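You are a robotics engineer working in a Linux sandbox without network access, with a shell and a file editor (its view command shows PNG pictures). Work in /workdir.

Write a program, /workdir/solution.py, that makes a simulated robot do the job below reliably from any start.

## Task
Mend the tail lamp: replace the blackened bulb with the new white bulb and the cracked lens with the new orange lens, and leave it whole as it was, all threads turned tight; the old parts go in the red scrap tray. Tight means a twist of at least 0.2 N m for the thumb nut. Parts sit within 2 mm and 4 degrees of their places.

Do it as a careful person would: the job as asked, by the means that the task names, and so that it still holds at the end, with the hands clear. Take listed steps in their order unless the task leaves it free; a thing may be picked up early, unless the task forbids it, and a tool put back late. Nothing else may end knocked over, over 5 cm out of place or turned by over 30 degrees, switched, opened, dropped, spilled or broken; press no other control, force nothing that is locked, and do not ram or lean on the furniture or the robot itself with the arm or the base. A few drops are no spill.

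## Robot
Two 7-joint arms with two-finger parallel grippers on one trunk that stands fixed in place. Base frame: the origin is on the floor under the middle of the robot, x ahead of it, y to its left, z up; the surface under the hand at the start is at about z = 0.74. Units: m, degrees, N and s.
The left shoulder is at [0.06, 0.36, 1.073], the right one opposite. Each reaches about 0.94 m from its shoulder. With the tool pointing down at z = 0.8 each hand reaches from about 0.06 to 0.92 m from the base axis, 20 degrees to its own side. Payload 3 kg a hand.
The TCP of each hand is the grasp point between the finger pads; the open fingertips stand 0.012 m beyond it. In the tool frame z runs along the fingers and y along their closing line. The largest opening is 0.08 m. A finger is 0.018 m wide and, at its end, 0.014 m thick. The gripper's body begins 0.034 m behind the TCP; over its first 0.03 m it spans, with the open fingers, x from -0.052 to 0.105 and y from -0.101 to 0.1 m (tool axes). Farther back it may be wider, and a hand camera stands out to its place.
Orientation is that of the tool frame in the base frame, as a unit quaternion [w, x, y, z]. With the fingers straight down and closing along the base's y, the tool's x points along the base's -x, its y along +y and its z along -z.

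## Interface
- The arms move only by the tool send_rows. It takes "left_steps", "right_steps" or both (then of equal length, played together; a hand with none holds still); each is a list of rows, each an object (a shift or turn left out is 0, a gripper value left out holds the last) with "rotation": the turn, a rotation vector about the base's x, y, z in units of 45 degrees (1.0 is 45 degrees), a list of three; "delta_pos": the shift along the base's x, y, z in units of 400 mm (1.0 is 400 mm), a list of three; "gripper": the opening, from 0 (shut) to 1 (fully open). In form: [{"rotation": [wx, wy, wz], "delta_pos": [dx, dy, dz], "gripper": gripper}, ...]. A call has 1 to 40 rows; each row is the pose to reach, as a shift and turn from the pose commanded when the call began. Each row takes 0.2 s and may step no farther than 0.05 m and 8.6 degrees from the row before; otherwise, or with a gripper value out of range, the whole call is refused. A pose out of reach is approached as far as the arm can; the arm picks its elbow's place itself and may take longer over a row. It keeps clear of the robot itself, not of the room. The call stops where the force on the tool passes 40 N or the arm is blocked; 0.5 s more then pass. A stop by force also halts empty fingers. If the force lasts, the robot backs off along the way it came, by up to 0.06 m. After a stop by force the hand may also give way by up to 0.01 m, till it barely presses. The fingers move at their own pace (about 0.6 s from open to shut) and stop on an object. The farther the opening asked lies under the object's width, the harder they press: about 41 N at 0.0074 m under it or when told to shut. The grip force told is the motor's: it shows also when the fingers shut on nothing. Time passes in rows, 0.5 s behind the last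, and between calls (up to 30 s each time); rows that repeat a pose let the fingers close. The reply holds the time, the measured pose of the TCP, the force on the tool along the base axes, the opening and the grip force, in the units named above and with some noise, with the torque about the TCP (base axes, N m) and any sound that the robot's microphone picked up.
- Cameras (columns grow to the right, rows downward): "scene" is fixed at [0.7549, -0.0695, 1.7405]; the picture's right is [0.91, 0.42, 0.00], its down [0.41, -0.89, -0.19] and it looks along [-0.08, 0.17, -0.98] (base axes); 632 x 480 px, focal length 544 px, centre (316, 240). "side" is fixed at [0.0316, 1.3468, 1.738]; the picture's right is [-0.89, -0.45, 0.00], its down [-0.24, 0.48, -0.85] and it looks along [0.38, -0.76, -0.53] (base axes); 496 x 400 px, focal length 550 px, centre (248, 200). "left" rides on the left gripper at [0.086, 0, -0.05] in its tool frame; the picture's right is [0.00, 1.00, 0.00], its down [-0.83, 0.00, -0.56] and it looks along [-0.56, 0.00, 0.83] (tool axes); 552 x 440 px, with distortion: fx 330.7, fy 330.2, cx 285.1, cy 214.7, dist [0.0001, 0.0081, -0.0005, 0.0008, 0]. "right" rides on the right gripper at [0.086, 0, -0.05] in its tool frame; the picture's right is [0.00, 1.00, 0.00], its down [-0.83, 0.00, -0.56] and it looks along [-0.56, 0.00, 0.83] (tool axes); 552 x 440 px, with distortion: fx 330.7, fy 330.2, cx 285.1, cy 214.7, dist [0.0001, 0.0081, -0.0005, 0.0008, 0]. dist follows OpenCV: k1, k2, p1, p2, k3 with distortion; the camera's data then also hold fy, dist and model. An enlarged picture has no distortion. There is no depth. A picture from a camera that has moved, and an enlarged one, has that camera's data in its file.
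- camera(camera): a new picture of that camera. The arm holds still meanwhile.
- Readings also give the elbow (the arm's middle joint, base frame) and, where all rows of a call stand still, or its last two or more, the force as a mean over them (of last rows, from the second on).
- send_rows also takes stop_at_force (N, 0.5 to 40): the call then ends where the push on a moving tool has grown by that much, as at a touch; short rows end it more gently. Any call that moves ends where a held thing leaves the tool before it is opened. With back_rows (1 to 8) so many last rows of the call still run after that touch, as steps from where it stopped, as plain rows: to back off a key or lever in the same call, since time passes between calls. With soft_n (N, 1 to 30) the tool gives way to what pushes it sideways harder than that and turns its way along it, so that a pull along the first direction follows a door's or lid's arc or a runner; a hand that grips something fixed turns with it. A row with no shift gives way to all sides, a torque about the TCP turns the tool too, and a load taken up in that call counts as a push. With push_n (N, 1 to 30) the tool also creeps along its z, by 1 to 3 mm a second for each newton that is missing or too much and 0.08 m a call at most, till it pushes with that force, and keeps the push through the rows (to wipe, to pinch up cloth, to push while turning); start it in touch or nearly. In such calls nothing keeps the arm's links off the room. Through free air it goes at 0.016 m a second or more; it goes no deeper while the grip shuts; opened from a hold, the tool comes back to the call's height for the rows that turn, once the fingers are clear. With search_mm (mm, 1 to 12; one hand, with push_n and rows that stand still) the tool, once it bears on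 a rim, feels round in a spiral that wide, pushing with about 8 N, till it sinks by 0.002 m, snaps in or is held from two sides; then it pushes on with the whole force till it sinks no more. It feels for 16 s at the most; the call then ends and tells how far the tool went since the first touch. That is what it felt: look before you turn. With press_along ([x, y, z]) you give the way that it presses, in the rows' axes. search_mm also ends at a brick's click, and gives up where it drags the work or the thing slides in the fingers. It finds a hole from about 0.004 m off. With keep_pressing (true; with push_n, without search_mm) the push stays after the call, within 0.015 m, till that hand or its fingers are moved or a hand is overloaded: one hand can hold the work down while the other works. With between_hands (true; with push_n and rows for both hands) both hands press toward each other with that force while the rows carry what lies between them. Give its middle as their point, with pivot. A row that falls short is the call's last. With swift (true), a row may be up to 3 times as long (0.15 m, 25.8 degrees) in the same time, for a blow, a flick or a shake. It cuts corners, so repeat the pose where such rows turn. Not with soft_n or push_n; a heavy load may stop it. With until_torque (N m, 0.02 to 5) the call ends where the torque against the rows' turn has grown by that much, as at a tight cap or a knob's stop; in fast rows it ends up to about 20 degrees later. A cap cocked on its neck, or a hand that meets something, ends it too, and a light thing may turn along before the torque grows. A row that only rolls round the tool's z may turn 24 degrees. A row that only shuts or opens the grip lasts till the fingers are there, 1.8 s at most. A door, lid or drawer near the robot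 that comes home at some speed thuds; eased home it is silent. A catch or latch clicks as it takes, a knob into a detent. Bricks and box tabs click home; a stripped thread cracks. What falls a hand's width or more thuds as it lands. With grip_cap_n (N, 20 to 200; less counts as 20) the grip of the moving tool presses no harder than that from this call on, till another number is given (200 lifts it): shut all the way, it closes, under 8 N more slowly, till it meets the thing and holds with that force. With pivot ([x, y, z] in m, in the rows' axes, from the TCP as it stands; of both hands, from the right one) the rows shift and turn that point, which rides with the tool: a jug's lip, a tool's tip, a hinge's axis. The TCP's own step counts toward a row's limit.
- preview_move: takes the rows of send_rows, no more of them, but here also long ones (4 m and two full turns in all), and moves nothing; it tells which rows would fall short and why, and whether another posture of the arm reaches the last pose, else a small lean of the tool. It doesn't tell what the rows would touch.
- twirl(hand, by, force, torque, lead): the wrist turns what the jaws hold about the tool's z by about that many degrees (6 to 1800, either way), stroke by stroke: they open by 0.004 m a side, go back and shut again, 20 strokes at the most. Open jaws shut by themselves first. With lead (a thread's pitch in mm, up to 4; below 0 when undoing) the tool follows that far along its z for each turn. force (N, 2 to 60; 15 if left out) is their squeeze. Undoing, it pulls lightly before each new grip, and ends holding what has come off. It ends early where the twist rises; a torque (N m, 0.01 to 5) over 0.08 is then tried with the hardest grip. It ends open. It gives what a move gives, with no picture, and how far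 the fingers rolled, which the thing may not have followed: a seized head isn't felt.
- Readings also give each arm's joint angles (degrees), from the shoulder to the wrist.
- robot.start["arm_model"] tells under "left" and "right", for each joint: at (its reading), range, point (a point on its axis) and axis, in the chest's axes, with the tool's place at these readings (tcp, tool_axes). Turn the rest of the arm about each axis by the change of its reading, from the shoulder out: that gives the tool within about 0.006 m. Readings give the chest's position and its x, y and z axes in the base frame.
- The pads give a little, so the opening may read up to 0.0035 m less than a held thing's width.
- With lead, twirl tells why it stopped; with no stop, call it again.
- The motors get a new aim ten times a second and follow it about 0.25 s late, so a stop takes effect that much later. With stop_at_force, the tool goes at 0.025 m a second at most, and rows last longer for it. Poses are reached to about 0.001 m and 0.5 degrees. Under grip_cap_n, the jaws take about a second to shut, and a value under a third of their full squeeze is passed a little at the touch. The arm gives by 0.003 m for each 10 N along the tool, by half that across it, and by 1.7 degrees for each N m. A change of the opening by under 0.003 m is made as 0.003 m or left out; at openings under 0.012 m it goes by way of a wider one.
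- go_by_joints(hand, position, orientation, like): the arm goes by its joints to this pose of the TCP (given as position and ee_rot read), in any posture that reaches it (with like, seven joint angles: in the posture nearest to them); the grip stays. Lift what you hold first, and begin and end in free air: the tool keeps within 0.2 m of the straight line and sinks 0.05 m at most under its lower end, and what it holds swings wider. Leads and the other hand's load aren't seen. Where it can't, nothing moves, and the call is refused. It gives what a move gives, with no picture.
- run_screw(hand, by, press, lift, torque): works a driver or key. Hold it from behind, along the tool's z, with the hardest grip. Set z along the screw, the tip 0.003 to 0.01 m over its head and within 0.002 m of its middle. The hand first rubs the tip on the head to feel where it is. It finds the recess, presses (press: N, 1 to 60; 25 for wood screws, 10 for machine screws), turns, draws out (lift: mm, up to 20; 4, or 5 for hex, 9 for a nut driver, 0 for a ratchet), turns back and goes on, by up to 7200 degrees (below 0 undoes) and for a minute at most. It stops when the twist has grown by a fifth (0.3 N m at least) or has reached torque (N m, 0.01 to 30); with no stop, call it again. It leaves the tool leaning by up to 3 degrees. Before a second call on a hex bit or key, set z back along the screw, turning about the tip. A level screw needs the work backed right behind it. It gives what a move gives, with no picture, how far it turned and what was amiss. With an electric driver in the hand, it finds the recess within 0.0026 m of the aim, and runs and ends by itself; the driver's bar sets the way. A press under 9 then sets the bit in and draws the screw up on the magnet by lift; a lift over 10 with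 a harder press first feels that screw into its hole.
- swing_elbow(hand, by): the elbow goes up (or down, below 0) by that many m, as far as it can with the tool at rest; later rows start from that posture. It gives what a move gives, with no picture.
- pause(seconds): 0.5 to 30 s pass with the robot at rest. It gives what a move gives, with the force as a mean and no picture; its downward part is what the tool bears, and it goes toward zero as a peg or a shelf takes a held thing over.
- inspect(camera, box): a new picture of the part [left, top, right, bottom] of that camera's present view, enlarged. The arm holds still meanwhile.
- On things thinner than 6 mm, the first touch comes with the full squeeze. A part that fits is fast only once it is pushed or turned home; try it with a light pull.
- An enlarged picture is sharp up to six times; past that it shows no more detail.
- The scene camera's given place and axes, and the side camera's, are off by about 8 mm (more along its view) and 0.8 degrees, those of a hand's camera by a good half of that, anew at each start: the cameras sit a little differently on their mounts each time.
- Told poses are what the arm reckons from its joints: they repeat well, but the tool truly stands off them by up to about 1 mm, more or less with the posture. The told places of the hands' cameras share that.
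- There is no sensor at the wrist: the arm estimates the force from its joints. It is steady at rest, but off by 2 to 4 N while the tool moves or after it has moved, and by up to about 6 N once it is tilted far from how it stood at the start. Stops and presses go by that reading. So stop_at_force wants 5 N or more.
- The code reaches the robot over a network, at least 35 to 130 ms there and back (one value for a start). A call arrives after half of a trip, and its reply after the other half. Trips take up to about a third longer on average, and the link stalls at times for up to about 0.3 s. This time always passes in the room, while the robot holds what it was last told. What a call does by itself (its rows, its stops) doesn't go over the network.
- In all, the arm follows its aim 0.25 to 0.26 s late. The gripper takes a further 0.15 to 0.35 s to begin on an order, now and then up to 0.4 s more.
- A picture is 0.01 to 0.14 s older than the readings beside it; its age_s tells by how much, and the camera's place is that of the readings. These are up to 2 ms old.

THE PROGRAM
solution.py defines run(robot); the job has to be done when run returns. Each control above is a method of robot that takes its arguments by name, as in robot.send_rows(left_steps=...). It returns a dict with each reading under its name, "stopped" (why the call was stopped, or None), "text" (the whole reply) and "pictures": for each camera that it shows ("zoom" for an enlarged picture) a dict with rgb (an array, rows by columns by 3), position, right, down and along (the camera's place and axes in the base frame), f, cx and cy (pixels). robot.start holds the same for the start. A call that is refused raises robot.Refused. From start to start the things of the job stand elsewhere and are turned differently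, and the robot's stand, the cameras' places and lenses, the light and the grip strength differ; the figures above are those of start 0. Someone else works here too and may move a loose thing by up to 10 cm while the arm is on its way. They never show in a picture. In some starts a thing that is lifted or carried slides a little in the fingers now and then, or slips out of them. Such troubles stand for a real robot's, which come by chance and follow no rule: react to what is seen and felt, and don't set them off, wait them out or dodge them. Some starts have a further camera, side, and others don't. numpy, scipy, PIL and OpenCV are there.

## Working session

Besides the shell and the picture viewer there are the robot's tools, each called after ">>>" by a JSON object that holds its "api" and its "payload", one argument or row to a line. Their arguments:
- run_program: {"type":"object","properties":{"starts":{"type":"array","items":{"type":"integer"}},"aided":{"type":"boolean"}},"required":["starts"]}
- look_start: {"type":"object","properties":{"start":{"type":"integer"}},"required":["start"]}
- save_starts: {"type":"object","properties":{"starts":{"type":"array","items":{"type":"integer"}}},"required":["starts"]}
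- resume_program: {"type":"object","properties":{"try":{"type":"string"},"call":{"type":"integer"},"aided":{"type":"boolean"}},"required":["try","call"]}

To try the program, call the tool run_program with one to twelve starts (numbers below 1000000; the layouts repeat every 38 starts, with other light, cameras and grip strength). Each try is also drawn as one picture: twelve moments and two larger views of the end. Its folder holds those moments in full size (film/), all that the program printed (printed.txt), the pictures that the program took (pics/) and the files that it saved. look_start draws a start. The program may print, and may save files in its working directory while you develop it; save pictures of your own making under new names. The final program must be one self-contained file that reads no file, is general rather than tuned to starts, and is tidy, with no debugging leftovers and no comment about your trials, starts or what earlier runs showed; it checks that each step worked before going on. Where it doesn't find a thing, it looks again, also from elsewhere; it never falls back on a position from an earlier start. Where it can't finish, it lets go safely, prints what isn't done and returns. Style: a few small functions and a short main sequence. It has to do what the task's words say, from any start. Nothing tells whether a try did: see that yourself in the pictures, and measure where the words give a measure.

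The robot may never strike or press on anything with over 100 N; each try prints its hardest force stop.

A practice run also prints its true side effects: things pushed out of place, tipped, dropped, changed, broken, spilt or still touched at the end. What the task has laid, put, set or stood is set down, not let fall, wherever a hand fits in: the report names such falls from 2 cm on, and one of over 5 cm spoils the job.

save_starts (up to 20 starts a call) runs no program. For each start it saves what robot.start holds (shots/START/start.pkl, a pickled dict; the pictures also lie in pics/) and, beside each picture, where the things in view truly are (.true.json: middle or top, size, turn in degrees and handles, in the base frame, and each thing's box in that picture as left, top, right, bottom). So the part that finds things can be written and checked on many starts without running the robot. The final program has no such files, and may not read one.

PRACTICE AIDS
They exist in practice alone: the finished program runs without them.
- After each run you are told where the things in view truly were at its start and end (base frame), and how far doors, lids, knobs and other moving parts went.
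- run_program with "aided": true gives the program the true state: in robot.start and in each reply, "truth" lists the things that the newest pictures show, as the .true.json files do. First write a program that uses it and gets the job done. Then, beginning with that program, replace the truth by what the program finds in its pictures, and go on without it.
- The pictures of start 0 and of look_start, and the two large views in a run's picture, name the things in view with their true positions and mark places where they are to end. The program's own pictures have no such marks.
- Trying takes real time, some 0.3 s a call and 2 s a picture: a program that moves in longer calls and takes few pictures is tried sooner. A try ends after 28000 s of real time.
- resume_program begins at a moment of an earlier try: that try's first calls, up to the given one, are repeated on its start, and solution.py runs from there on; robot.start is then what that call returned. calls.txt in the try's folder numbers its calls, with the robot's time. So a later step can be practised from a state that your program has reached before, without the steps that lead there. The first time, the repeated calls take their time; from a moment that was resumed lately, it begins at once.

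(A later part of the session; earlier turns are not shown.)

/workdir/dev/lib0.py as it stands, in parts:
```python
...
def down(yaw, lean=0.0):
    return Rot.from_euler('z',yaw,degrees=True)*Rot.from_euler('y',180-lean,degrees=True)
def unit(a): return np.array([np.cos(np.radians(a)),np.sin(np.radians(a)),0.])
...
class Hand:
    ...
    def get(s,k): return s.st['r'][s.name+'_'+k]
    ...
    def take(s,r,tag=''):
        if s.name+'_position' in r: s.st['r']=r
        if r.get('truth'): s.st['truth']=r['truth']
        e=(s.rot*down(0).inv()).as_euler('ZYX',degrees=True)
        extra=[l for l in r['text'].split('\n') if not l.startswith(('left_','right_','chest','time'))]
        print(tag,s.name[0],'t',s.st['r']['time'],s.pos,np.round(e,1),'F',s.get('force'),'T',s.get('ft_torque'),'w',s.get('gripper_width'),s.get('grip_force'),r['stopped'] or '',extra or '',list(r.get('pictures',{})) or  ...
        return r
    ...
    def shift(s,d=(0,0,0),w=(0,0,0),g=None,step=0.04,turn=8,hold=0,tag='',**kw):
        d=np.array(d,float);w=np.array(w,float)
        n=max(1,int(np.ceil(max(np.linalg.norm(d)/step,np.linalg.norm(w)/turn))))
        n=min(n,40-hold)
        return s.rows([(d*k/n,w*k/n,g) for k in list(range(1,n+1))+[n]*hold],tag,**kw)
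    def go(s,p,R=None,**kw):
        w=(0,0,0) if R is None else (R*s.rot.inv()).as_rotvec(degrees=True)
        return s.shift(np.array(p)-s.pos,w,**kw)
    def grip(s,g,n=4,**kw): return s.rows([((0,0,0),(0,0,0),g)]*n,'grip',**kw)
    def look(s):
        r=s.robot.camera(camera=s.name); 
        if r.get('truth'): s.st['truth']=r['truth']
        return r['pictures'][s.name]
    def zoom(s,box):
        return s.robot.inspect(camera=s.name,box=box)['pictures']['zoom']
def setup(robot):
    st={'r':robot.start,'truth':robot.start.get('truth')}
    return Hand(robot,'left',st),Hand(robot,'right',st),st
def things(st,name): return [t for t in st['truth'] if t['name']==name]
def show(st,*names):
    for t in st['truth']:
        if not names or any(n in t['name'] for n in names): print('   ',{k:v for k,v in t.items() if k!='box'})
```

View /workdir/tmp/m.png

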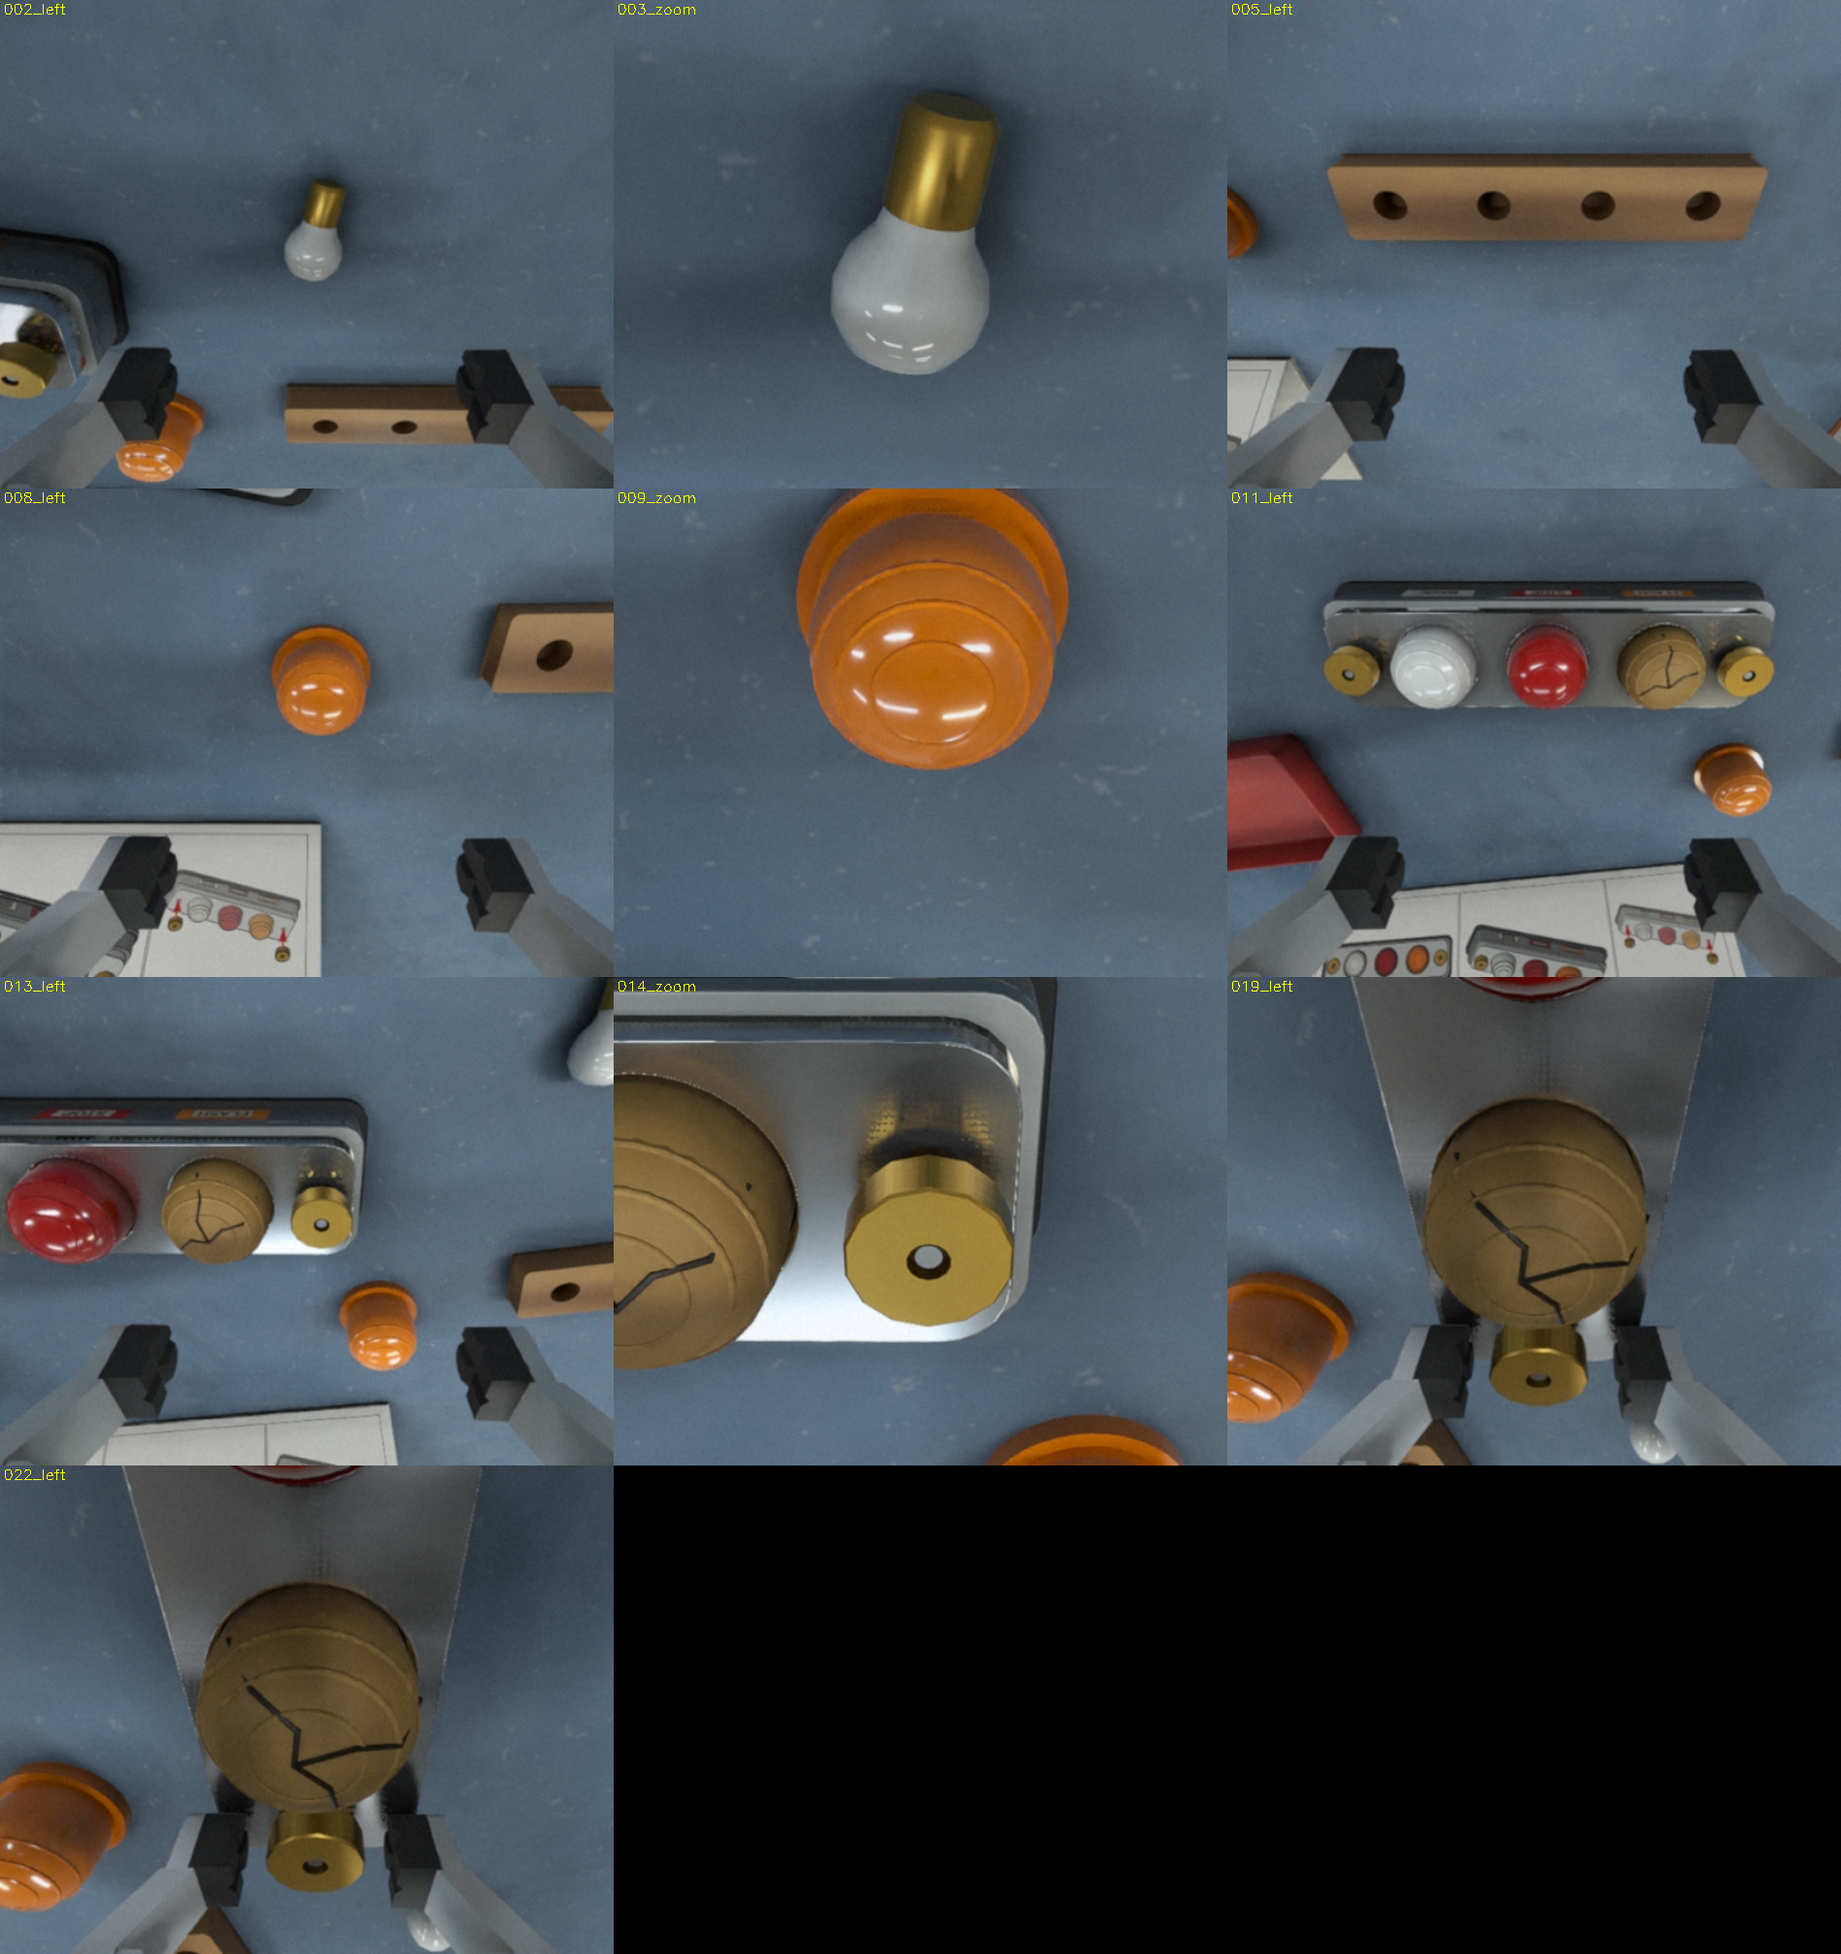

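```bash
cd /workdir && sed -i "s/if not l.startswith(('left_','right_','chest','time'))/if not l.startswith(('left_','right_','chest','time','left joints','right joints'))/" dev/lib0.py && cat > dev/e2.py <<'E'
def run(robot):
    L,R,st=setup(robot)
    b=things(st,'tail lamp body')[0]; c=np.array(b['centre']); u=unit(b['yaw'])
    yaw=b['yaw']
    nut=c-0.106*u; nut[2]=0.7855
    L.go(nut+Z*0.075,down(yaw),g=0.038)
    L.go(nut+Z*0.075,down(yaw-40))
    L.go(nut+Z*0.007,step=0.01,hold=2); L.go(nut+Z*0.007,down(yaw-40),hold=1)
    for k in range(24):
        L.grip(0.0,1)
        if k==0:
            for j in range(8): L.shift(w=(0,0,10),turn=5,hold=3,tag='turn')
        else:
            L.shift(d=(0,0,0.0003),w=(0,0,80),turn=20,hold=2,tag='turn')
        L.grip(0.036,1)
        L.shift(w=(0,0,-80),turn=20,tag='back')
        if k%4==3: L.look(); show(st,'nut','body')
E
cat dev/lib0.py dev/e2.py > solution.py
```

```text
(no output)
```

>>> {"api": "run_program", "payload": {
  "starts": [35],
  "aided": true
}}

```text
start 35: the program ran to its end; ended at 149 s after 113 calls; force stops 0; side effects: none; picture: runs/005_start35/film.png
truly, at the start (base frame, m): tail lamp body middle [0.572, 0.026, 0.766], turned -100.0 degrees; orange lens middle [0.706, 0.149, 0.76], turned 154.0 degrees; red lens middle [0.572, 0.026, 0.782], turned -100.0 degrees; white lens middle [0.562, -0.035, 0.782], turned -100.0 degrees; chrome bezel middle [0.572, 0.026, 0.773], turned -100.0 degrees; white bulb middle [0.546, 0.256, 0.751], turned 110.0 degrees; thumb nut middle [0.591, 0.131, 0.786], turned -100.0 degrees; thumb nut middle [0.554, -0.078, 0.786], turned -100.0 degrees; cracked lens middle [0.583, 0.087, 0.782], turned -100.0 degrees; red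 scrap tray inside top [0.67, -0.255, 0.744], turned -90.0 degrees; red scrap tray middle [0.67, -0.255, 0.755], turned -90.0 degrees; drilled block middle [0.69, 0.335, 0.749], turned -90.0 degrees; tail lamp leaflet middle [0.92, -0.062, 0.873], turned -90.0 degrees
truly, at the end (base frame, m): tail lamp body middle [0.572, 0.026, 0.766], turned -100.0 degrees; orange lens middle [0.706, 0.149, 0.76], turned 154.0 degrees; red lens middle [0.572, 0.026, 0.782], turned -100.0 degrees; white lens middle [0.561, -0.035, 0.782], turned -100.0 degrees; chrome bezel middle [0.571, 0.026, 0.773], turned -100.0 degrees; white bulb middle [0.546, 0.256, 0.751], turned 110.0 degrees; thumb nut middle [0.59, 0.131, 0.791], turned -1.0 degrees; thumb nut middle [0.554, -0.078, 0.786], turned -100.0 degrees; cracked lens middle [0.582, 0.088, 0.782], turned -100.0 degrees; red scrap tray inside top [0.67, -0.255, 0.744], turned -90.0 degrees; drilled block middle [0.69, 0.335, 0.749], turned -90.0 degrees; red scrap tray middle [0.67, -0.255, 0.755], turned -90.0 degrees; tail lamp leaflet middle [0.92, -0.062, 0.873], turned -90.0 degrees
0.783, 0.798]}
    {'name': 'thumb nut', 'centre': [0.554, -0.078, 0.786], 'size': [0.026, 0.026, 0.015], 'yaw': -100.0, 'tilt': 0, 'foot_top_z': [0.778, 0.793]}
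grip l t 128.8 [0.59   0.1308 0.7983] [-139.8    0.1    0.5] F [-2.0, 1.6, 0.8] T [-0.17, -0.23, -0.21] w 0.0246 42.1   
turn l t 130.6 [0.5912 0.1305 0.7984] [-59.8   0.1   0.7] F [2.1, -2.7, 2.2] T [0.24, -0.19, -0.17] w 0.0246 42.2   
grip l t 131.7 [0.5903 0.1311 0.7983] [-60.   -0.    0.4] F [-0.4, -1.5, 2.8] T [0.14, -0.08, -0.06] w 0.0357 0.1   
back l t 133.1 [0.5904 0.13   0.7983] [-140.3    0.2    0.2] F [-2.8, -1.2, 0.8] T [0.06, -0.2, -0.03] w 0.0357 0.1   
grip l t 134.3 [0.5901 0.1306 0.7983] [-140.1    0.1    0.1] F [-4.7, 0.7, 0.7] T [0.09, -0.21, -0.24] w 0.0244 41.8   
turn l t 136.0 [0.591  0.1304 0.7985] [-59.7  -0.    0.2] F [1.2, -3.3, 0.7] T [-0.04, -0.05, -0.14] w 0.0244 42.3   
grip l t 137.2 [0.5899 0.1305 0.7986] [-60.3   0.    0.3] F [-1.1, -1.3, 0.1] T [0.15, -0.11, -0.06] w 0.0363 0.0   
back l t 138.7 [0.5907 0.1308 0.7985] [-140.5    0.2    0.3] F [-1.0, -1.6, 1.4] T [0.18, -0.04, -0.26] w 0.0363 0.1   
grip l t 139.8 [0.5904 0.1309 0.7984] [-139.8    0.2    0.2] F [-1.6, -0.9, 1.2] T [0.16, 0.03, -0.21] w 0.0235 41.9   
turn l t 141.6 [0.5909 0.1307 0.7988] [-59.9   0.1   0.2] F [0.5, 1.8, 1.1] T [-0.06, -0.05, -0.06] w 0.0231 41.6   
grip l t 142.6 [0.5906 0.1305 0.7988] [-59.9   0.1   0.2] F [-1.6, 0.1, 1.2] T [-0.08, -0.11, -0.16] w 0.0359 0.1   
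back l t 143.9 [0.5905 0.1306 0.799 ] [-140.4   -0.     0.1] F [-1.6, 0.9, 2.2] T [-0.19, -0.24, -0.22] w 0.0359 0.0   
grip l t 145.1 [0.5905 0.1306 0.7988] [-139.8   -0.     0.1] F [-2.7, 0.9, 0.7] T [-0.09, -0.17, -0.16] w 0.0237 41.9   
turn l t 146.9 [0.591  0.1306 0.799 ] [-59.9  -0.2   0.4] F [0.3, -2.1, 1.0] T [-0.05, -0.19, -0.19] w 0.0237 42.1   
grip l t 147.9 [0.5905 0.1305 0.7991] [-59.8  -0.2   0.3] F [-1.9, -0.4, 0.9] T [0.02, -0.17, -0.1] w 0.0357 0.1   
back l t 149.2 [0.5898 0.13   0.7998] [-140.3   -0.1    0.3] F [-0.6, 0.5, 3.2] T [-0.23, -0.13, -0.16] w 0.0357 0.1   
    {'name': 'tail lamp body', 'centre': [0.572, 0.026, 0.766], 'size': [0.256, 0.072, 0.052], 'yaw': -100.0, 'tilt': 0, 'foot_top_z': [0.74, 0.792]}
    {'name': 'thumb nut', 'centre': [0.59, 0.131, 0.791], 'size': [0.026, 0.026, 0.015], 'yaw': -1.0, 'tilt': 0, 'foot_top_z': [0.784, 0.799]}
    {'name': 'thumb nut', 'centre': [0.554, -0.078, 0.786], 'size': [0.026, 0.026, 0.015], 'yaw': -100.0, 'tilt': 0, 'foot_top_z': [0.778, 0.793]}
```

```bash
cd /workdir && head -32 runs/005_start35/printed.txt | cut -c1-170; grep "nut" runs/005_start35/printed.txt | grep -v -- -0.078; ls runs/005_start35/pics; ls -la --time-style=full-iso runs/005_start35 runs/004_start35
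```

```text
 l t 3.2 [0.5909 0.1304 0.8606] [-100.3    0.1   -0.1] F [-1.7, 0.1, 1.2] T [-0.07, -0.23, -0.11] w 0.0384 0.1   
 l t 4.8 [0.5902 0.1303 0.8603] [-139.9    0.    -0.1] F [-1.9, -1.3, 1.7] T [0.03, -0.13, -0.2] w 0.0384 0.1   
 l t 7.2 [0.5903 0.1304 0.793 ] [-139.7   -0.    -0.3] F [-2.7, -0.5, 1.1] T [-0.03, -0.19, -0.12] w 0.0384 0.1   
 l t 8.2 [0.59   0.1307 0.7919] [-140.2   -0.     0.4] F [-2.0, -0.1, 1.0] T [-0.12, -0.19, -0.09] w 0.0384 0.0   
grip l t 9.2 [0.5901 0.1306 0.792 ] [-140.2   -0.     0.4] F [-2.1, 0.0, 1.0] T [-0.21, -0.15, -0.11] w 0.0248 42.3   
turn l t 10.7 [0.5902 0.1304 0.792 ] [-130.1    0.1    0.4] F [-3.4, -1.4, 0.9] T [0.04, -0.33, -0.09] w 0.0248 42.2   
turn l t 12.3 [0.5905 0.1302 0.792 ] [-120.     0.     0.4] F [-0.6, -1.0, 0.6] T [-0.03, -0.15, -0.05] w 0.0248 41.6   
turn l t 13.9 [0.5905 0.13   0.7922] [-110.1    0.1    0.5] F [2.5, -2.2, 0.4] T [0.01, 0.04, -0.31] w 0.0248 42.0   
turn l t 15.4 [0.5906 0.13   0.7922] [-100.     0.     0.5] F [1.7, -2.7, 1.8] T [0.04, 0.03, -0.27] w 0.0248 42.4   
turn l t 17.0 [0.5907 0.13   0.7922] [-90.2   0.    0.5] F [1.0, -2.4, 2.3] T [0.05, 0.01, -0.15] w 0.0248 42.3   
turn l t 18.6 [0.5909 0.1301 0.7922] [-80.2  -0.    0.5] F [1.3, -2.5, 1.6] T [0.0, -0.14, -0.15] w 0.0248 41.8   
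turn l t 20.1 [0.591  0.1302 0.7923] [-69.8  -0.    0.6] F [0.4, -2.1, 1.8] T [-0.1, -0.15, -0.12] w 0.0248 41.7   
turn l t 21.7 [0.5911 0.1303 0.7922] [-60.2   0.    0.5] F [0.3, -3.4, 0.7] T [0.02, -0.02, -0.11] w 0.0248 42.2   
grip l t 22.7 [0.5903 0.1311 0.7923] [-60.2   0.    0.5] F [-1.3, -1.1, 1.7] T [0.05, -0.05, -0.22] w 0.0357 0.1   
back l t 24.1 [0.5902 0.1308 0.7923] [-140.2    0.1    0.3] F [-1.3, 1.0, 0.8] T [-0.38, -0.18, -0.12] w 0.0357 0.0   
grip l t 25.2 [0.5899 0.1313 0.7922] [-140.2    0.2    0.2] F [-1.9, 2.3, 1.2] T [-0.38, -0.15, -0.13] w 0.0239 41.8   
turn l t 27.0 [0.5905 0.1312 0.7923] [-60.1   0.1   0.2] F [-0.2, 2.2, 1.2] T [-0.09, -0.18, -0.19] w 0.0231 42.1   
grip l t 28.0 [0.5904 0.1306 0.7925] [-60.1   0.1   0.2] F [-2.3, -0.9, 1.0] T [0.06, -0.2, -0.2] w 0.0361 0.1   
back l t 29.3 [0.5905 0.1306 0.793 ] [-140.4   -0.     0.5] F [-2.6, -0.3, 1.4] T [0.05, -0.36, -0.17] w 0.0361 0.0   
grip l t 30.5 [0.5904 0.131  0.7927] [-140.3   -0.2    0.4] F [-2.2, -0.6, 1.6] T [0.05, -0.2, -0.11] w 0.0239 42.3   
turn l t 32.3 [0.5904 0.1313 0.7929] [-59.7  -0.    0.2] F [3.3, 0.3, 0.4] T [-0.18, 0.24, -0.07] w 0.0231 42.1   
grip l t 33.5 [0.5899 0.1304 0.793 ] [-60.1   0.1   0.1] F [-0.3, -0.5, 0.0] T [-0.07, -0.12, -0.11] w 0.0361 0.1   
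back l t 34.8 [0.5903 0.1304 0.7932] [-140.7    0.3    0.5] F [-1.7, -0.4, 1.2] T [0.07, -0.18, -0.2] w 0.0361 0.0   
grip l t 35.8 [0.5904 0.1314 0.793 ] [-140.    -0.2    0.5] F [-2.7, 1.1, 0.7] T [-0.12, -0.17, -0.27] w 0.0241 42.5   
turn l t 37.7 [0.5909 0.1311 0.7933] [-59.7  -0.2   0.4] F [0.5, 2.7, 0.1] T [-0.24, -0.23, -0.26] w 0.0239 41.8   
grip l t 38.7 [0.59   0.1302 0.7933] [-59.7  -0.2   0.4] F [-1.5, 0.8, 0.6] T [-0.29, -0.24, -0.24] w 0.0359 0.1   
back l t 40.0 [0.5899 0.1301 0.7934] [-140.4   -0.1    0.3] F [-0.2, -1.0, 0.8] T [0.05, 0.0, -0.04] w 0.0359 0.0   
    {'name': 'tail lamp body', 'centre': [0.572, 0.027, 0.766], 'size': [0.256, 0.072, 0.052], 'yaw': -100.0, 'tilt': 0, 'foot_top_z': [0.74, 0.792]}
    {'name': 'thumb nut', 'centre': [0.59, 0.131, 0.787], 'size': [0.026, 0.026, 0.015], 'yaw': -136.0, 'tilt': 0, 'foot_top_z': [0.779, 0.794]}
    {'name': 'thumb nut', 'centre': [0.554, -0.078, 0.786], 'size': [0.026, 0.026, 0.015], 'yaw': -100.0, 'tilt': 0, 'foot_top_z': [0.778, 0.793]}
grip l t 41.3 [0.5899 0.1306 0.7932] [-140.    -0.2    0.2] F [-0.9, 0.3, 0.4] T [0.04, 0.04, -0.07] w 0.0248 41.7   
turn l t 43.1 [0.5912 0.1302 0.7935] [-59.8   0.    0.3] F [3.0, -3.0, -0.2] T [-0.11, -0.16, -0.24] w 0.0248 41.9   
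    {'name': 'thumb nut', 'centre': [0.59, 0.131, 0.787], 'size': [0.026, 0.026, 0.015], 'yaw': -136.0, 'tilt': 0, 'foot_top_z': [0.779, 0.794]}
    {'name': 'thumb nut', 'centre': [0.59, 0.131, 0.788], 'size': [0.026, 0.026, 0.015], 'yaw': 178.0, 'tilt': 0, 'foot_top_z': [0.78, 0.795]}
    {'name': 'thumb nut', 'centre': [0.59, 0.131, 0.788], 'size': [0.026, 0.026, 0.015], 'yaw': 135.0, 'tilt': 0, 'foot_top_z': [0.781, 0.796]}
    {'name': 'thumb nut', 'centre': [0.59, 0.131, 0.789], 'size': [0.026, 0.026, 0.015], 'yaw': 87.0, 'tilt': 0, 'foot_top_z': [0.782, 0.797]}
    {'name': 'thumb nut', 'centre': [0.59, 0.131, 0.79], 'size': [0.026, 0.026, 0.015], 'yaw': 43.0, 'tilt': 0, 'foot_top_z': [0.783, 0.798]}
    {'name': 'thumb nut', 'centre': [0.59, 0.131, 0.791], 'size': [0.026, 0.026, 0.015], 'yaw': -1.0, 'tilt': 0, 'foot_top_z': [0.784, 0.799]}
000_left.json
000_left.png
000_right.json
000_right.png
000_scene.json
000_scene.png
000_side.json
000_side.png
035_left.json
035_left.png
056_left.json
056_left.png
077_left.json
077_left.png
098_left.json
098_left.png
118_left.json
118_left.png
138_left.json
138_left.png
runs/004_start35:
total 1056
drwxr-xr-x 4 agent agent    4096 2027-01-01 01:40:25.244333709 +0000 .
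drwxr-xr-x 5 agent agent    4096 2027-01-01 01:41:17.888335930 +0000 ..
-rw-r--r-- 1 agent agent     327 1970-01-01 00:00:00.000000000 +0000 calls.txt
drwxr-xr-x 2 agent agent    4096 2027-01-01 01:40:25.236333709 +0000 film
-rw-r--r-- 1 agent agent 1047932 1970-01-01 00:00:00.000000000 +0000 film.png
drwxr-xr-x 2 agent agent    4096 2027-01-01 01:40:08.905077720 +0000 pics
-rw-r--r-- 1 agent agent    5416 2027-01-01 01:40:08.912333020 +0000 printed.txt
-rw-r--r-- 1 agent agent    3594 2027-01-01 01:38:35.361971493 +0000 solution.py

runs/005_start35:
total 1224
drwxr-xr-x 4 agent agent    4096 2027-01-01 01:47:34.004351794 +0000 .
drwxr-xr-x 5 agent agent    4096 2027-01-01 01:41:17.888335930 +0000 ..
-rw-r--r-- 1 agent agent    2282 1970-01-01 00:00:00.000000000 +0000 calls.txt
drwxr-xr-x 2 agent agent    4096 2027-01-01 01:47:33.988351793 +0000 film
-rw-r--r-- 1 agent agent 1211767 1970-01-01 00:00:00.000000000 +0000 film.png
drwxr-xr-x 2 agent agent    4096 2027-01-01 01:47:16.057536833 +0000 pics
-rw-r--r-- 1 agent agent   15239 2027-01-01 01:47:16.064351037 +0000 printed.txt
-rw-r--r-- 1 agent agent    3389 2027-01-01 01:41:17.892120773 +0000 solution.py
```

View /workdir/runs/005_start35/film.png

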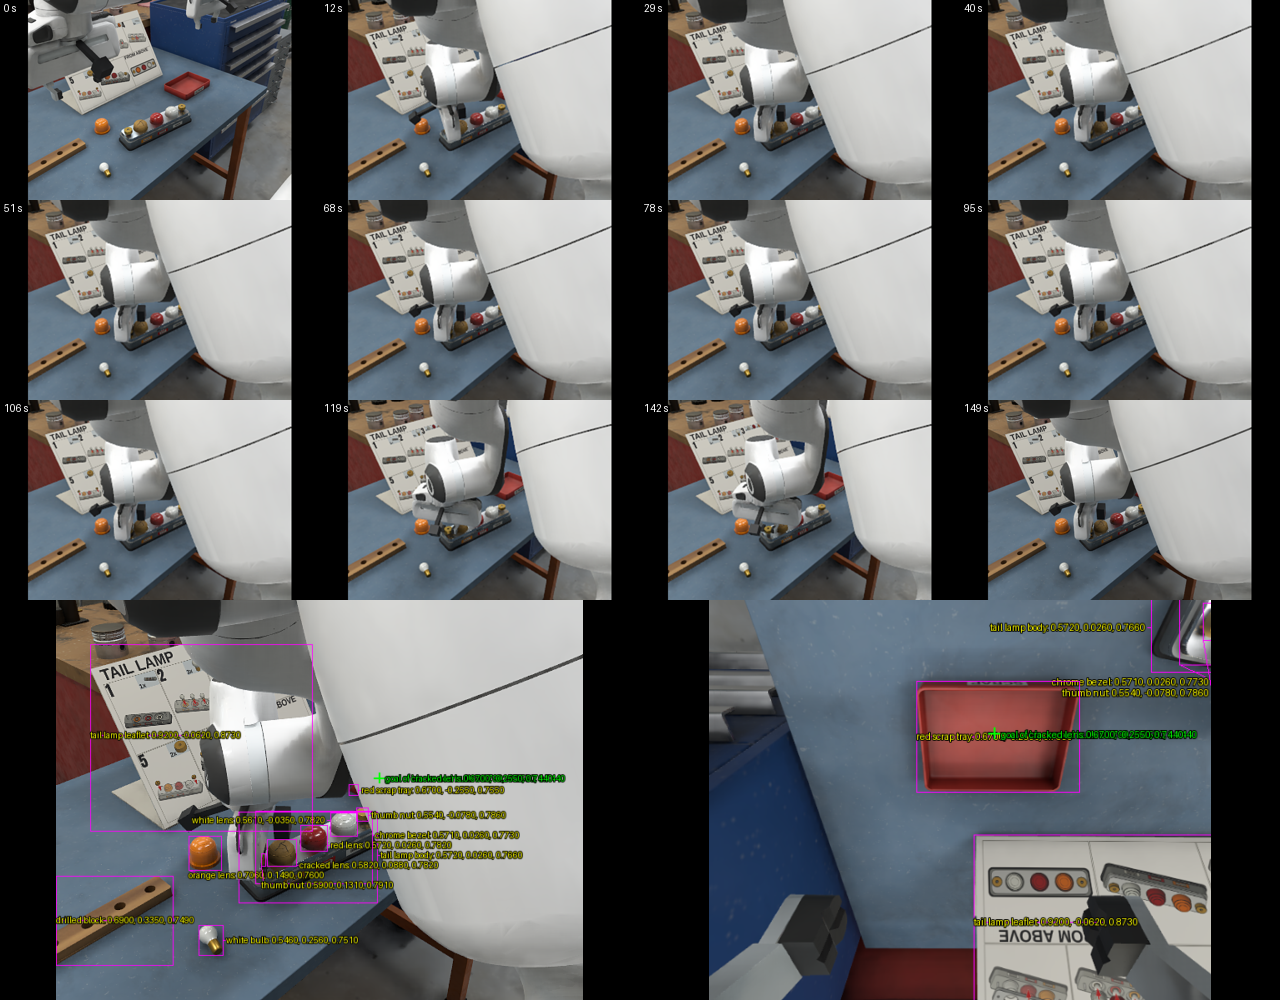

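```bash
cd /workdir && cat > dev/e3.py <<'E'
import time
def run(robot):
    L,R,st=setup(robot)
    L.shift(d=(0,0,-0.0015))
    for k in range(12):
        rows=[];z=0
        for j in range(4):
            rows.append(((0,0,z),(0,0,0),0.021))
            z+=0.00022
            rows+=[((0,0,z),(0,0,a),0.021) for a in (20,40,60,80)]
            rows.append(((0,0,z),(0,0,80),0.032))
            rows+=[((0,0,z),(0,0,a),0.032) for a in (60,40,20,0)]
        L.rows(rows,'strokes')
        L.look(); show(st,'nut')
        L.grip(0.0,1)
        L.shift(d=(0,0,0.003),hold=1,tag='pull')
        if L.get('force')[2]>-3: 
            L.shift(d=(0,0,0.02)); L.look(); show(st,'nut'); break
        L.shift(d=(0,0,-0.003))
        L.grip(0.032,1)
E
cat dev/lib0.py dev/e3.py > solution.py
```

```text
(no output)
```

>>> {"api": "resume_program", "payload": {
  "try": "005_start35",
  "call": 113,
  "aided": true
}}

```text
start 35: the program ran to its end; ended at 166 s after 7 calls; force stops 0; side effects: lamp nut0 is still touched; picture: runs/006_start35/film.png
truly, at the start (base frame, m): tail lamp body middle [0.572, 0.026, 0.766], turned -100.0 degrees; orange lens middle [0.706, 0.149, 0.76], turned 154.0 degrees; red lens middle [0.572, 0.026, 0.782], turned -100.0 degrees; white lens middle [0.562, -0.035, 0.782], turned -100.0 degrees; chrome bezel middle [0.572, 0.026, 0.773], turned -100.0 degrees; white bulb middle [0.546, 0.256, 0.751], turned 110.0 degrees; thumb nut middle [0.591, 0.131, 0.786], turned -100.0 degrees; thumb nut middle [0.554, -0.078, 0.786], turned -100.0 degrees; cracked lens middle [0.583, 0.087, 0.782], turned -100.0 degrees; red scrap tray inside top [0.67, -0.255, 0.744], turned -90.0 degrees; red scrap tray middle [0.67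, -0.255, 0.755], turned -90.0 degrees; drilled block middle [0.69, 0.335, 0.749], turned -90.0 degrees; tail lamp leaflet middle [0.92, -0.062, 0.873], turned -90.0 degrees
truly, at the end (base frame, m): tail lamp body middle [0.572, 0.026, 0.766], turned -100.0 degrees; orange lens middle [0.706, 0.149, 0.76], turned 154.0 degrees; red lens middle [0.572, 0.026, 0.782], turned -100.0 degrees; white lens middle [0.561, -0.035, 0.782], turned -100.0 degrees; chrome bezel middle [0.572, 0.026, 0.773], turned -100.0 degrees; white bulb middle [0.546, 0.256, 0.751], turned 110.0 degrees; thumb nut middle [0.59, 0.131, 0.815], turned -36.0 degrees; thumb nut middle [0.554, -0.078, 0.786], turned -100.0 degrees; cracked lens middle [0.582, 0.088, 0.782], turned -100.0 degrees; red scrap tray inside top [0.67, -0.255, 0.744], turned -90.0 degrees; drilled block middle [0.69, 0.335, 0.749], turned -90.0 degrees; red scrap tray middle [0.67, -0.255, 0.755], turned -90.0 degrees; tail lamp leaflet middle [0.92, -0.062, 0.873], turned -90.0 degrees
 l t 150.1 [0.5904 0.1311 0.7972] [-139.9   -0.1    0.2] F [-0.7, 0.0, 1.7] T [-0.15, -0.05, -0.08] w 0.0357 0.1   
strokes l t 162.6 [0.5899 0.1298 0.799 ] [-140.6   -0.1    0.2] F [-2.7, -2.1, 1.1] T [0.17, -0.33, -0.01] w 0.0323 0.0   
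    {'name': 'thumb nut', 'centre': [0.59, 0.131, 0.792], 'size': [0.026, 0.026, 0.015], 'yaw': -36.0, 'tilt': 0, 'foot_top_z': [0.784, 0.799]}
    {'name': 'thumb nut', 'centre': [0.554, -0.078, 0.786], 'size': [0.026, 0.026, 0.015], 'yaw': -100.0, 'tilt': 0, 'foot_top_z': [0.778, 0.793]}
grip l t 163.7 [0.5902 0.1304 0.7989] [-140.2   -0.1    0.2] F [-2.3, -2.0, 1.7] T [0.1, -0.3, -0.11] w 0.0239 41.8   
pull l t 164.7 [0.5902 0.1303 0.8011] [-140.2   -0.1    0.2] F [-2.0, -1.1, 1.1] T [-0.01, -0.16, -0.18] w 0.0239 42.6   
 l t 165.4 [0.5901 0.1307 0.8216] [-140.2   -0.2    0.2] F [-2.2, -0.1, -0.3] T [-0.03, -0.22, -0.27] w 0.0239 42.3   
    {'name': 'thumb nut', 'centre': [0.59, 0.131, 0.814], 'size': [0.026, 0.026, 0.015], 'yaw': -36.0, 'tilt': 0, 'foot_top_z': [0.807, 0.822]}
    {'name': 'thumb nut', 'centre': [0.554, -0.078, 0.786], 'size': [0.026, 0.026, 0.015], 'yaw': -100.0, 'tilt': 0, 'foot_top_z': [0.778, 0.793]}
```

```bash
cd /workdir; tail -3 runs/006_start35/calls.txt; cat > dev/e4.py <<'E'
def strokes(H,n,sign=1):
    rows=[];z=0
    for j in range(n):
        rows.append(((0,0,z),(0,0,0),0.021))
        z+=0.00022*sign
        rows+=[((0,0,z),(0,0,a*sign),0.021) for a in (20,40,60,80)]
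        rows.append(((0,0,z),(0,0,80*sign),0.032))
        rows+=[((0,0,z),(0,0,a*sign),0.032) for a in (60,40,20,0)]
    H.rows(rows,'strokes')
def run(robot):
    L,R,st=setup(robot)
    L.look()
    b=things(st,'tail lamp body')[0]; c=np.array(b['centre']); u=unit(b['yaw']); yaw=b['yaw']
    L.shift(d=(0,0,0.04)); L.go([0.50,0.18,0.86],down(-100)); L.look()
    L.go([0.50,0.18,0.765]); L.shift(d=(0,0,-0.02),stop_at_force=6); L.grip(0.036,1); L.shift(d=(0,0,0.1))
    nut=c+0.106*u; nut[2]=0.7855
    L.go(nut+Z*0.06,down(yaw-40));L.go(nut+Z*0.06,down(yaw-40))
    L.go(nut+Z*0.007,step=0.02,hold=1); L.go(nut+Z*0.007,down(yaw-40),hold=1)
    for k in range(5): strokes(L,4)
    for k in range(12):
        L.grip(0.0,1)
        L.shift(d=(0,0,0.003),hold=1,tag='pull')
        if L.get('force')[2]>-3: 
            L.shift(d=(0,0,0.05)); L.look(); show(st,'nut'); break
        L.shift(d=(0,0,-0.003))
        strokes(L,1)
    L.go([0.47,-0.10,0.86],down(-100))
    L.go([0.47,-0.10,0.765]); L.shift(d=(0,0,-0.02),stop_at_force=6); L.grip(0.036,1); L.shift(d=(0,0,0.1))
    L.go([*c[:2],0.88],down(yaw),g=0.075); L.look()
    L.go([*c[:2],0.83],down(yaw));L.go([*c[:2],0.7815],down(yaw),step=0.02,hold=1); L.look()
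    L.grip(0.0,1); L.shift(d=(0,0,0.01),step=0.005,hold=2);L.look(); show(st,'bezel','lens'); L.shift(d=(0,0,0.06),step=0.02,hold=2); L.look(); show(st,'bezel','lens')
    L.go([0.47,0.035,0.85]); L.go([0.47,0.035,0.765]); L.shift(d=(0,0,-0.02),stop_at_force=6); L.grip(0.075,1); L.shift(d=(0,0,0.12))
    L.go([*c[:2],0.90],down(yaw+90)); L.look()
    for k,spot in ((-1,[0.66,0.08]),(0,[0.66,0.01]),(1,[0.66,-0.06])):
        p=c+0.0625*k*u
        L.go([*p[:2],0.85],down(yaw),g=0.062); L.go([*p[:2],0.787],down(yaw),step=0.02,hold=1)
        L.grip(0.0,1); L.shift(d=(0,0,0.005),step=0.005,hold=2); L.shift(d=(0,0,0.06),step=0.02,hold=2); L.look(); show(st,'lens','bulb')
        L.go([*spot,0.85]); L.go([*spot,0.775]);L.shift(d=(0,0,-0.02),stop_at_force=6); L.grip(0.062,1); L.shift(d=(0,0,0.09))
    L.go([*c[:2],0.88],down(yaw+90),g=0.08); L.look(); L.zoom([150,100,400,300]); show(st)
E
cat dev/lib0.py dev/e4.py > solution.py
```

```text
118 164.7 s send_rows
119 165.4 s send_rows
120 165.5 s camera
```

>>> {"api": "resume_program", "payload": {
  "try": "006_start35",
  "call": 120,
  "aided": true
}}

```text
start 35: the program ran to its end; ended at 363 s after 111 calls; force stops 0; side effects: none; picture: runs/007_start35/film.png
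truly, at the start (base frame, m): tail lamp body middle [0.572, 0.026, 0.766], turned -100.0 degrees; orange lens middle [0.706, 0.149, 0.76], turned 154.0 degrees; red lens middle [0.572, 0.026, 0.782], turned -100.0 degrees; white lens middle [0.562, -0.035, 0.782], turned -100.0 degrees; chrome bezel middle [0.572, 0.026, 0.773], turned -100.0 degrees; white bulb middle [0.546, 0.256, 0.751], turned 110.0 degrees; thumb nut middle [0.591, 0.131, 0.786], turned -100.0 degrees; thumb nut middle [0.554, -0.078, 0.786], turned -100.0 degrees; cracked lens middle [0.583, 0.087, 0.782], turned -100.0 degrees; red scrap tray inside top [0.67, -0.255, 0.744], turned -90.0 degrees; red scrap tray middle [0.67, -0.255, 0.755], turned -90.0 degrees; drilled block middle [0.69, 0.335, 0.749], turned -90.0 degrees; tail lamp leaflet middle [0.92, -0.062, 0.873], turned -90.0 degrees
truly, at the end (base frame, m): tail lamp body middle [0.571, 0.026, 0.766], turned -100.0 degrees; orange lens middle [0.706, 0.149, 0.76], turned 154.0 degrees; red lens middle [0.66, 0.01, 0.76], turned -99.0 degrees; white lens middle [0.66, -0.059, 0.76], turned -100.0 degrees; chrome bezel middle [0.471, 0.034, 0.745], turned -100.0 degrees; white bulb middle [0.546, 0.256, 0.751], turned 110.0 degrees; white bulb middle [0.571, 0.026, 0.768], turned -100.0 degrees; white bulb middle [0.561, -0.035, 0.768], turned -100.0 degrees; thumb nut middle [0.5, 0.181, 0.747], turned 6.0 degrees; thumb nut middle [0.469, -0.101, 0.747], turned -23.0 degrees; blackened bulb middle [0.582, 0.087, 0.768], turned -100.0 degrees; cracked lens middle [0.66, 0.079, 0.76], turned -100.0 degrees; red scrap tray inside top [0.67, -0.255, 0.744], turned -90.0 degrees; red scrap tray middle [0.67, -0.255, 0.755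], turned -90.0 degrees; tail lamp leaflet middle [0.92, -0.062, 0.873], turned -90.0 degrees; drilled block middle [0.69, 0.335, 0.749], turned -90.0 degrees
 [ 0.6601 -0.0593  0.8539] [-100.    -0.3   -0.4] F [-2.4, 0.3, 0.8] T [-0.07, -0.11, -0.1] w 0.0619 0.0   
 l t 363.1 [0.5719 0.0256 0.8814] [-9.8 -0.1  0.1] F [-2.3, -1.2, -1.0] T [0.13, -0.23, -0.13] w 0.08 0.0   
    {'name': 'tail lamp body', 'centre': [0.571, 0.026, 0.766], 'size': [0.256, 0.072, 0.052], 'yaw': -100.0, 'tilt': 0, 'foot_top_z': [0.74, 0.792]}
    {'name': 'orange lens', 'centre': [0.706, 0.149, 0.76], 'size': [0.052, 0.052, 0.04], 'yaw': 154.0, 'tilt': 0, 'foot_top_z': [0.74, 0.78]}
    {'name': 'red lens', 'centre': [0.66, 0.01, 0.76], 'size': [0.052, 0.052, 0.04], 'yaw': -99.0, 'tilt': 0, 'foot_top_z': [0.74, 0.78]}
    {'name': 'white lens', 'centre': [0.66, -0.059, 0.76], 'size': [0.052, 0.052, 0.04], 'yaw': -100.0, 'tilt': 0, 'foot_top_z': [0.74, 0.78]}
    {'name': 'chrome bezel', 'centre': [0.471, 0.034, 0.745], 'size': [0.24, 0.057, 0.01], 'yaw': -100.0, 'tilt': 0, 'foot_top_z': [0.74, 0.75]}
    {'name': 'white bulb', 'centre': [0.546, 0.256, 0.751], 'size': [0.026, 0.026, 0.044], 'yaw': 110.0, 'tilt': 80, 'foot_top_z': [0.732, 0.77]}
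    {'name': 'white bulb', 'centre': [0.571, 0.026, 0.768], 'size': [0.026, 0.026, 0.044], 'yaw': -100.0, 'tilt': 0, 'foot_top_z': [0.746, 0.79]}
    {'name': 'white bulb', 'centre': [0.561, -0.035, 0.768], 'size': [0.026, 0.026, 0.044], 'yaw': -100.0, 'tilt': 0, 'foot_top_z': [0.746, 0.79]}
    {'name': 'thumb nut', 'centre': [0.5, 0.181, 0.747], 'size': [0.026, 0.026, 0.015], 'yaw': 6.0, 'tilt': 0, 'foot_top_z': [0.74, 0.755]}
    {'name': 'thumb nut', 'centre': [0.469, -0.101, 0.747], 'size': [0.026, 0.026, 0.015], 'yaw': -23.0, 'tilt': 0, 'foot_top_z': [0.74, 0.755]}
    {'name': 'blackened bulb', 'centre': [0.582, 0.087, 0.768], 'size': [0.026, 0.026, 0.044], 'yaw': -100.0, 'tilt': 0, 'foot_top_z': [0.746, 0.79]}
    {'name': 'cracked lens', 'centre': [0.66, 0.079, 0.76], 'size': [0.052, 0.052, 0.04], 'yaw': -100.0, 'tilt': 0, 'foot_top_z': [0.74, 0.78]}
    {'name': 'red scrap tray inside', 'top': [0.67, -0.255, 0.744], 'size': [0.148, 0.108], 'yaw': -90.0}
    {'name': 'red scrap tray', 'centre': [0.67, -0.255, 0.755], 'size': [0.16, 0.12, 0.03], 'yaw': -90.0, 'tilt': 0, 'foot_top_z': [0.74, 0.77]}
    {'name': 'tail lamp leaflet', 'centre': [0.92, -0.062, 0.873], 'size': [0.42, 0.193, 0.265], 'yaw': -90.0, 'tilt': 0, 'foot_top_z': [0.74, 1.005]}
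    {'name': 'drilled block', 'centre': [0.69, 0.335, 0.749], 'size': [0.2, 0.04, 0.018], 'yaw': -90.0, 'tilt': 0, 'foot_top_z': [0.74, 0.758]}
```

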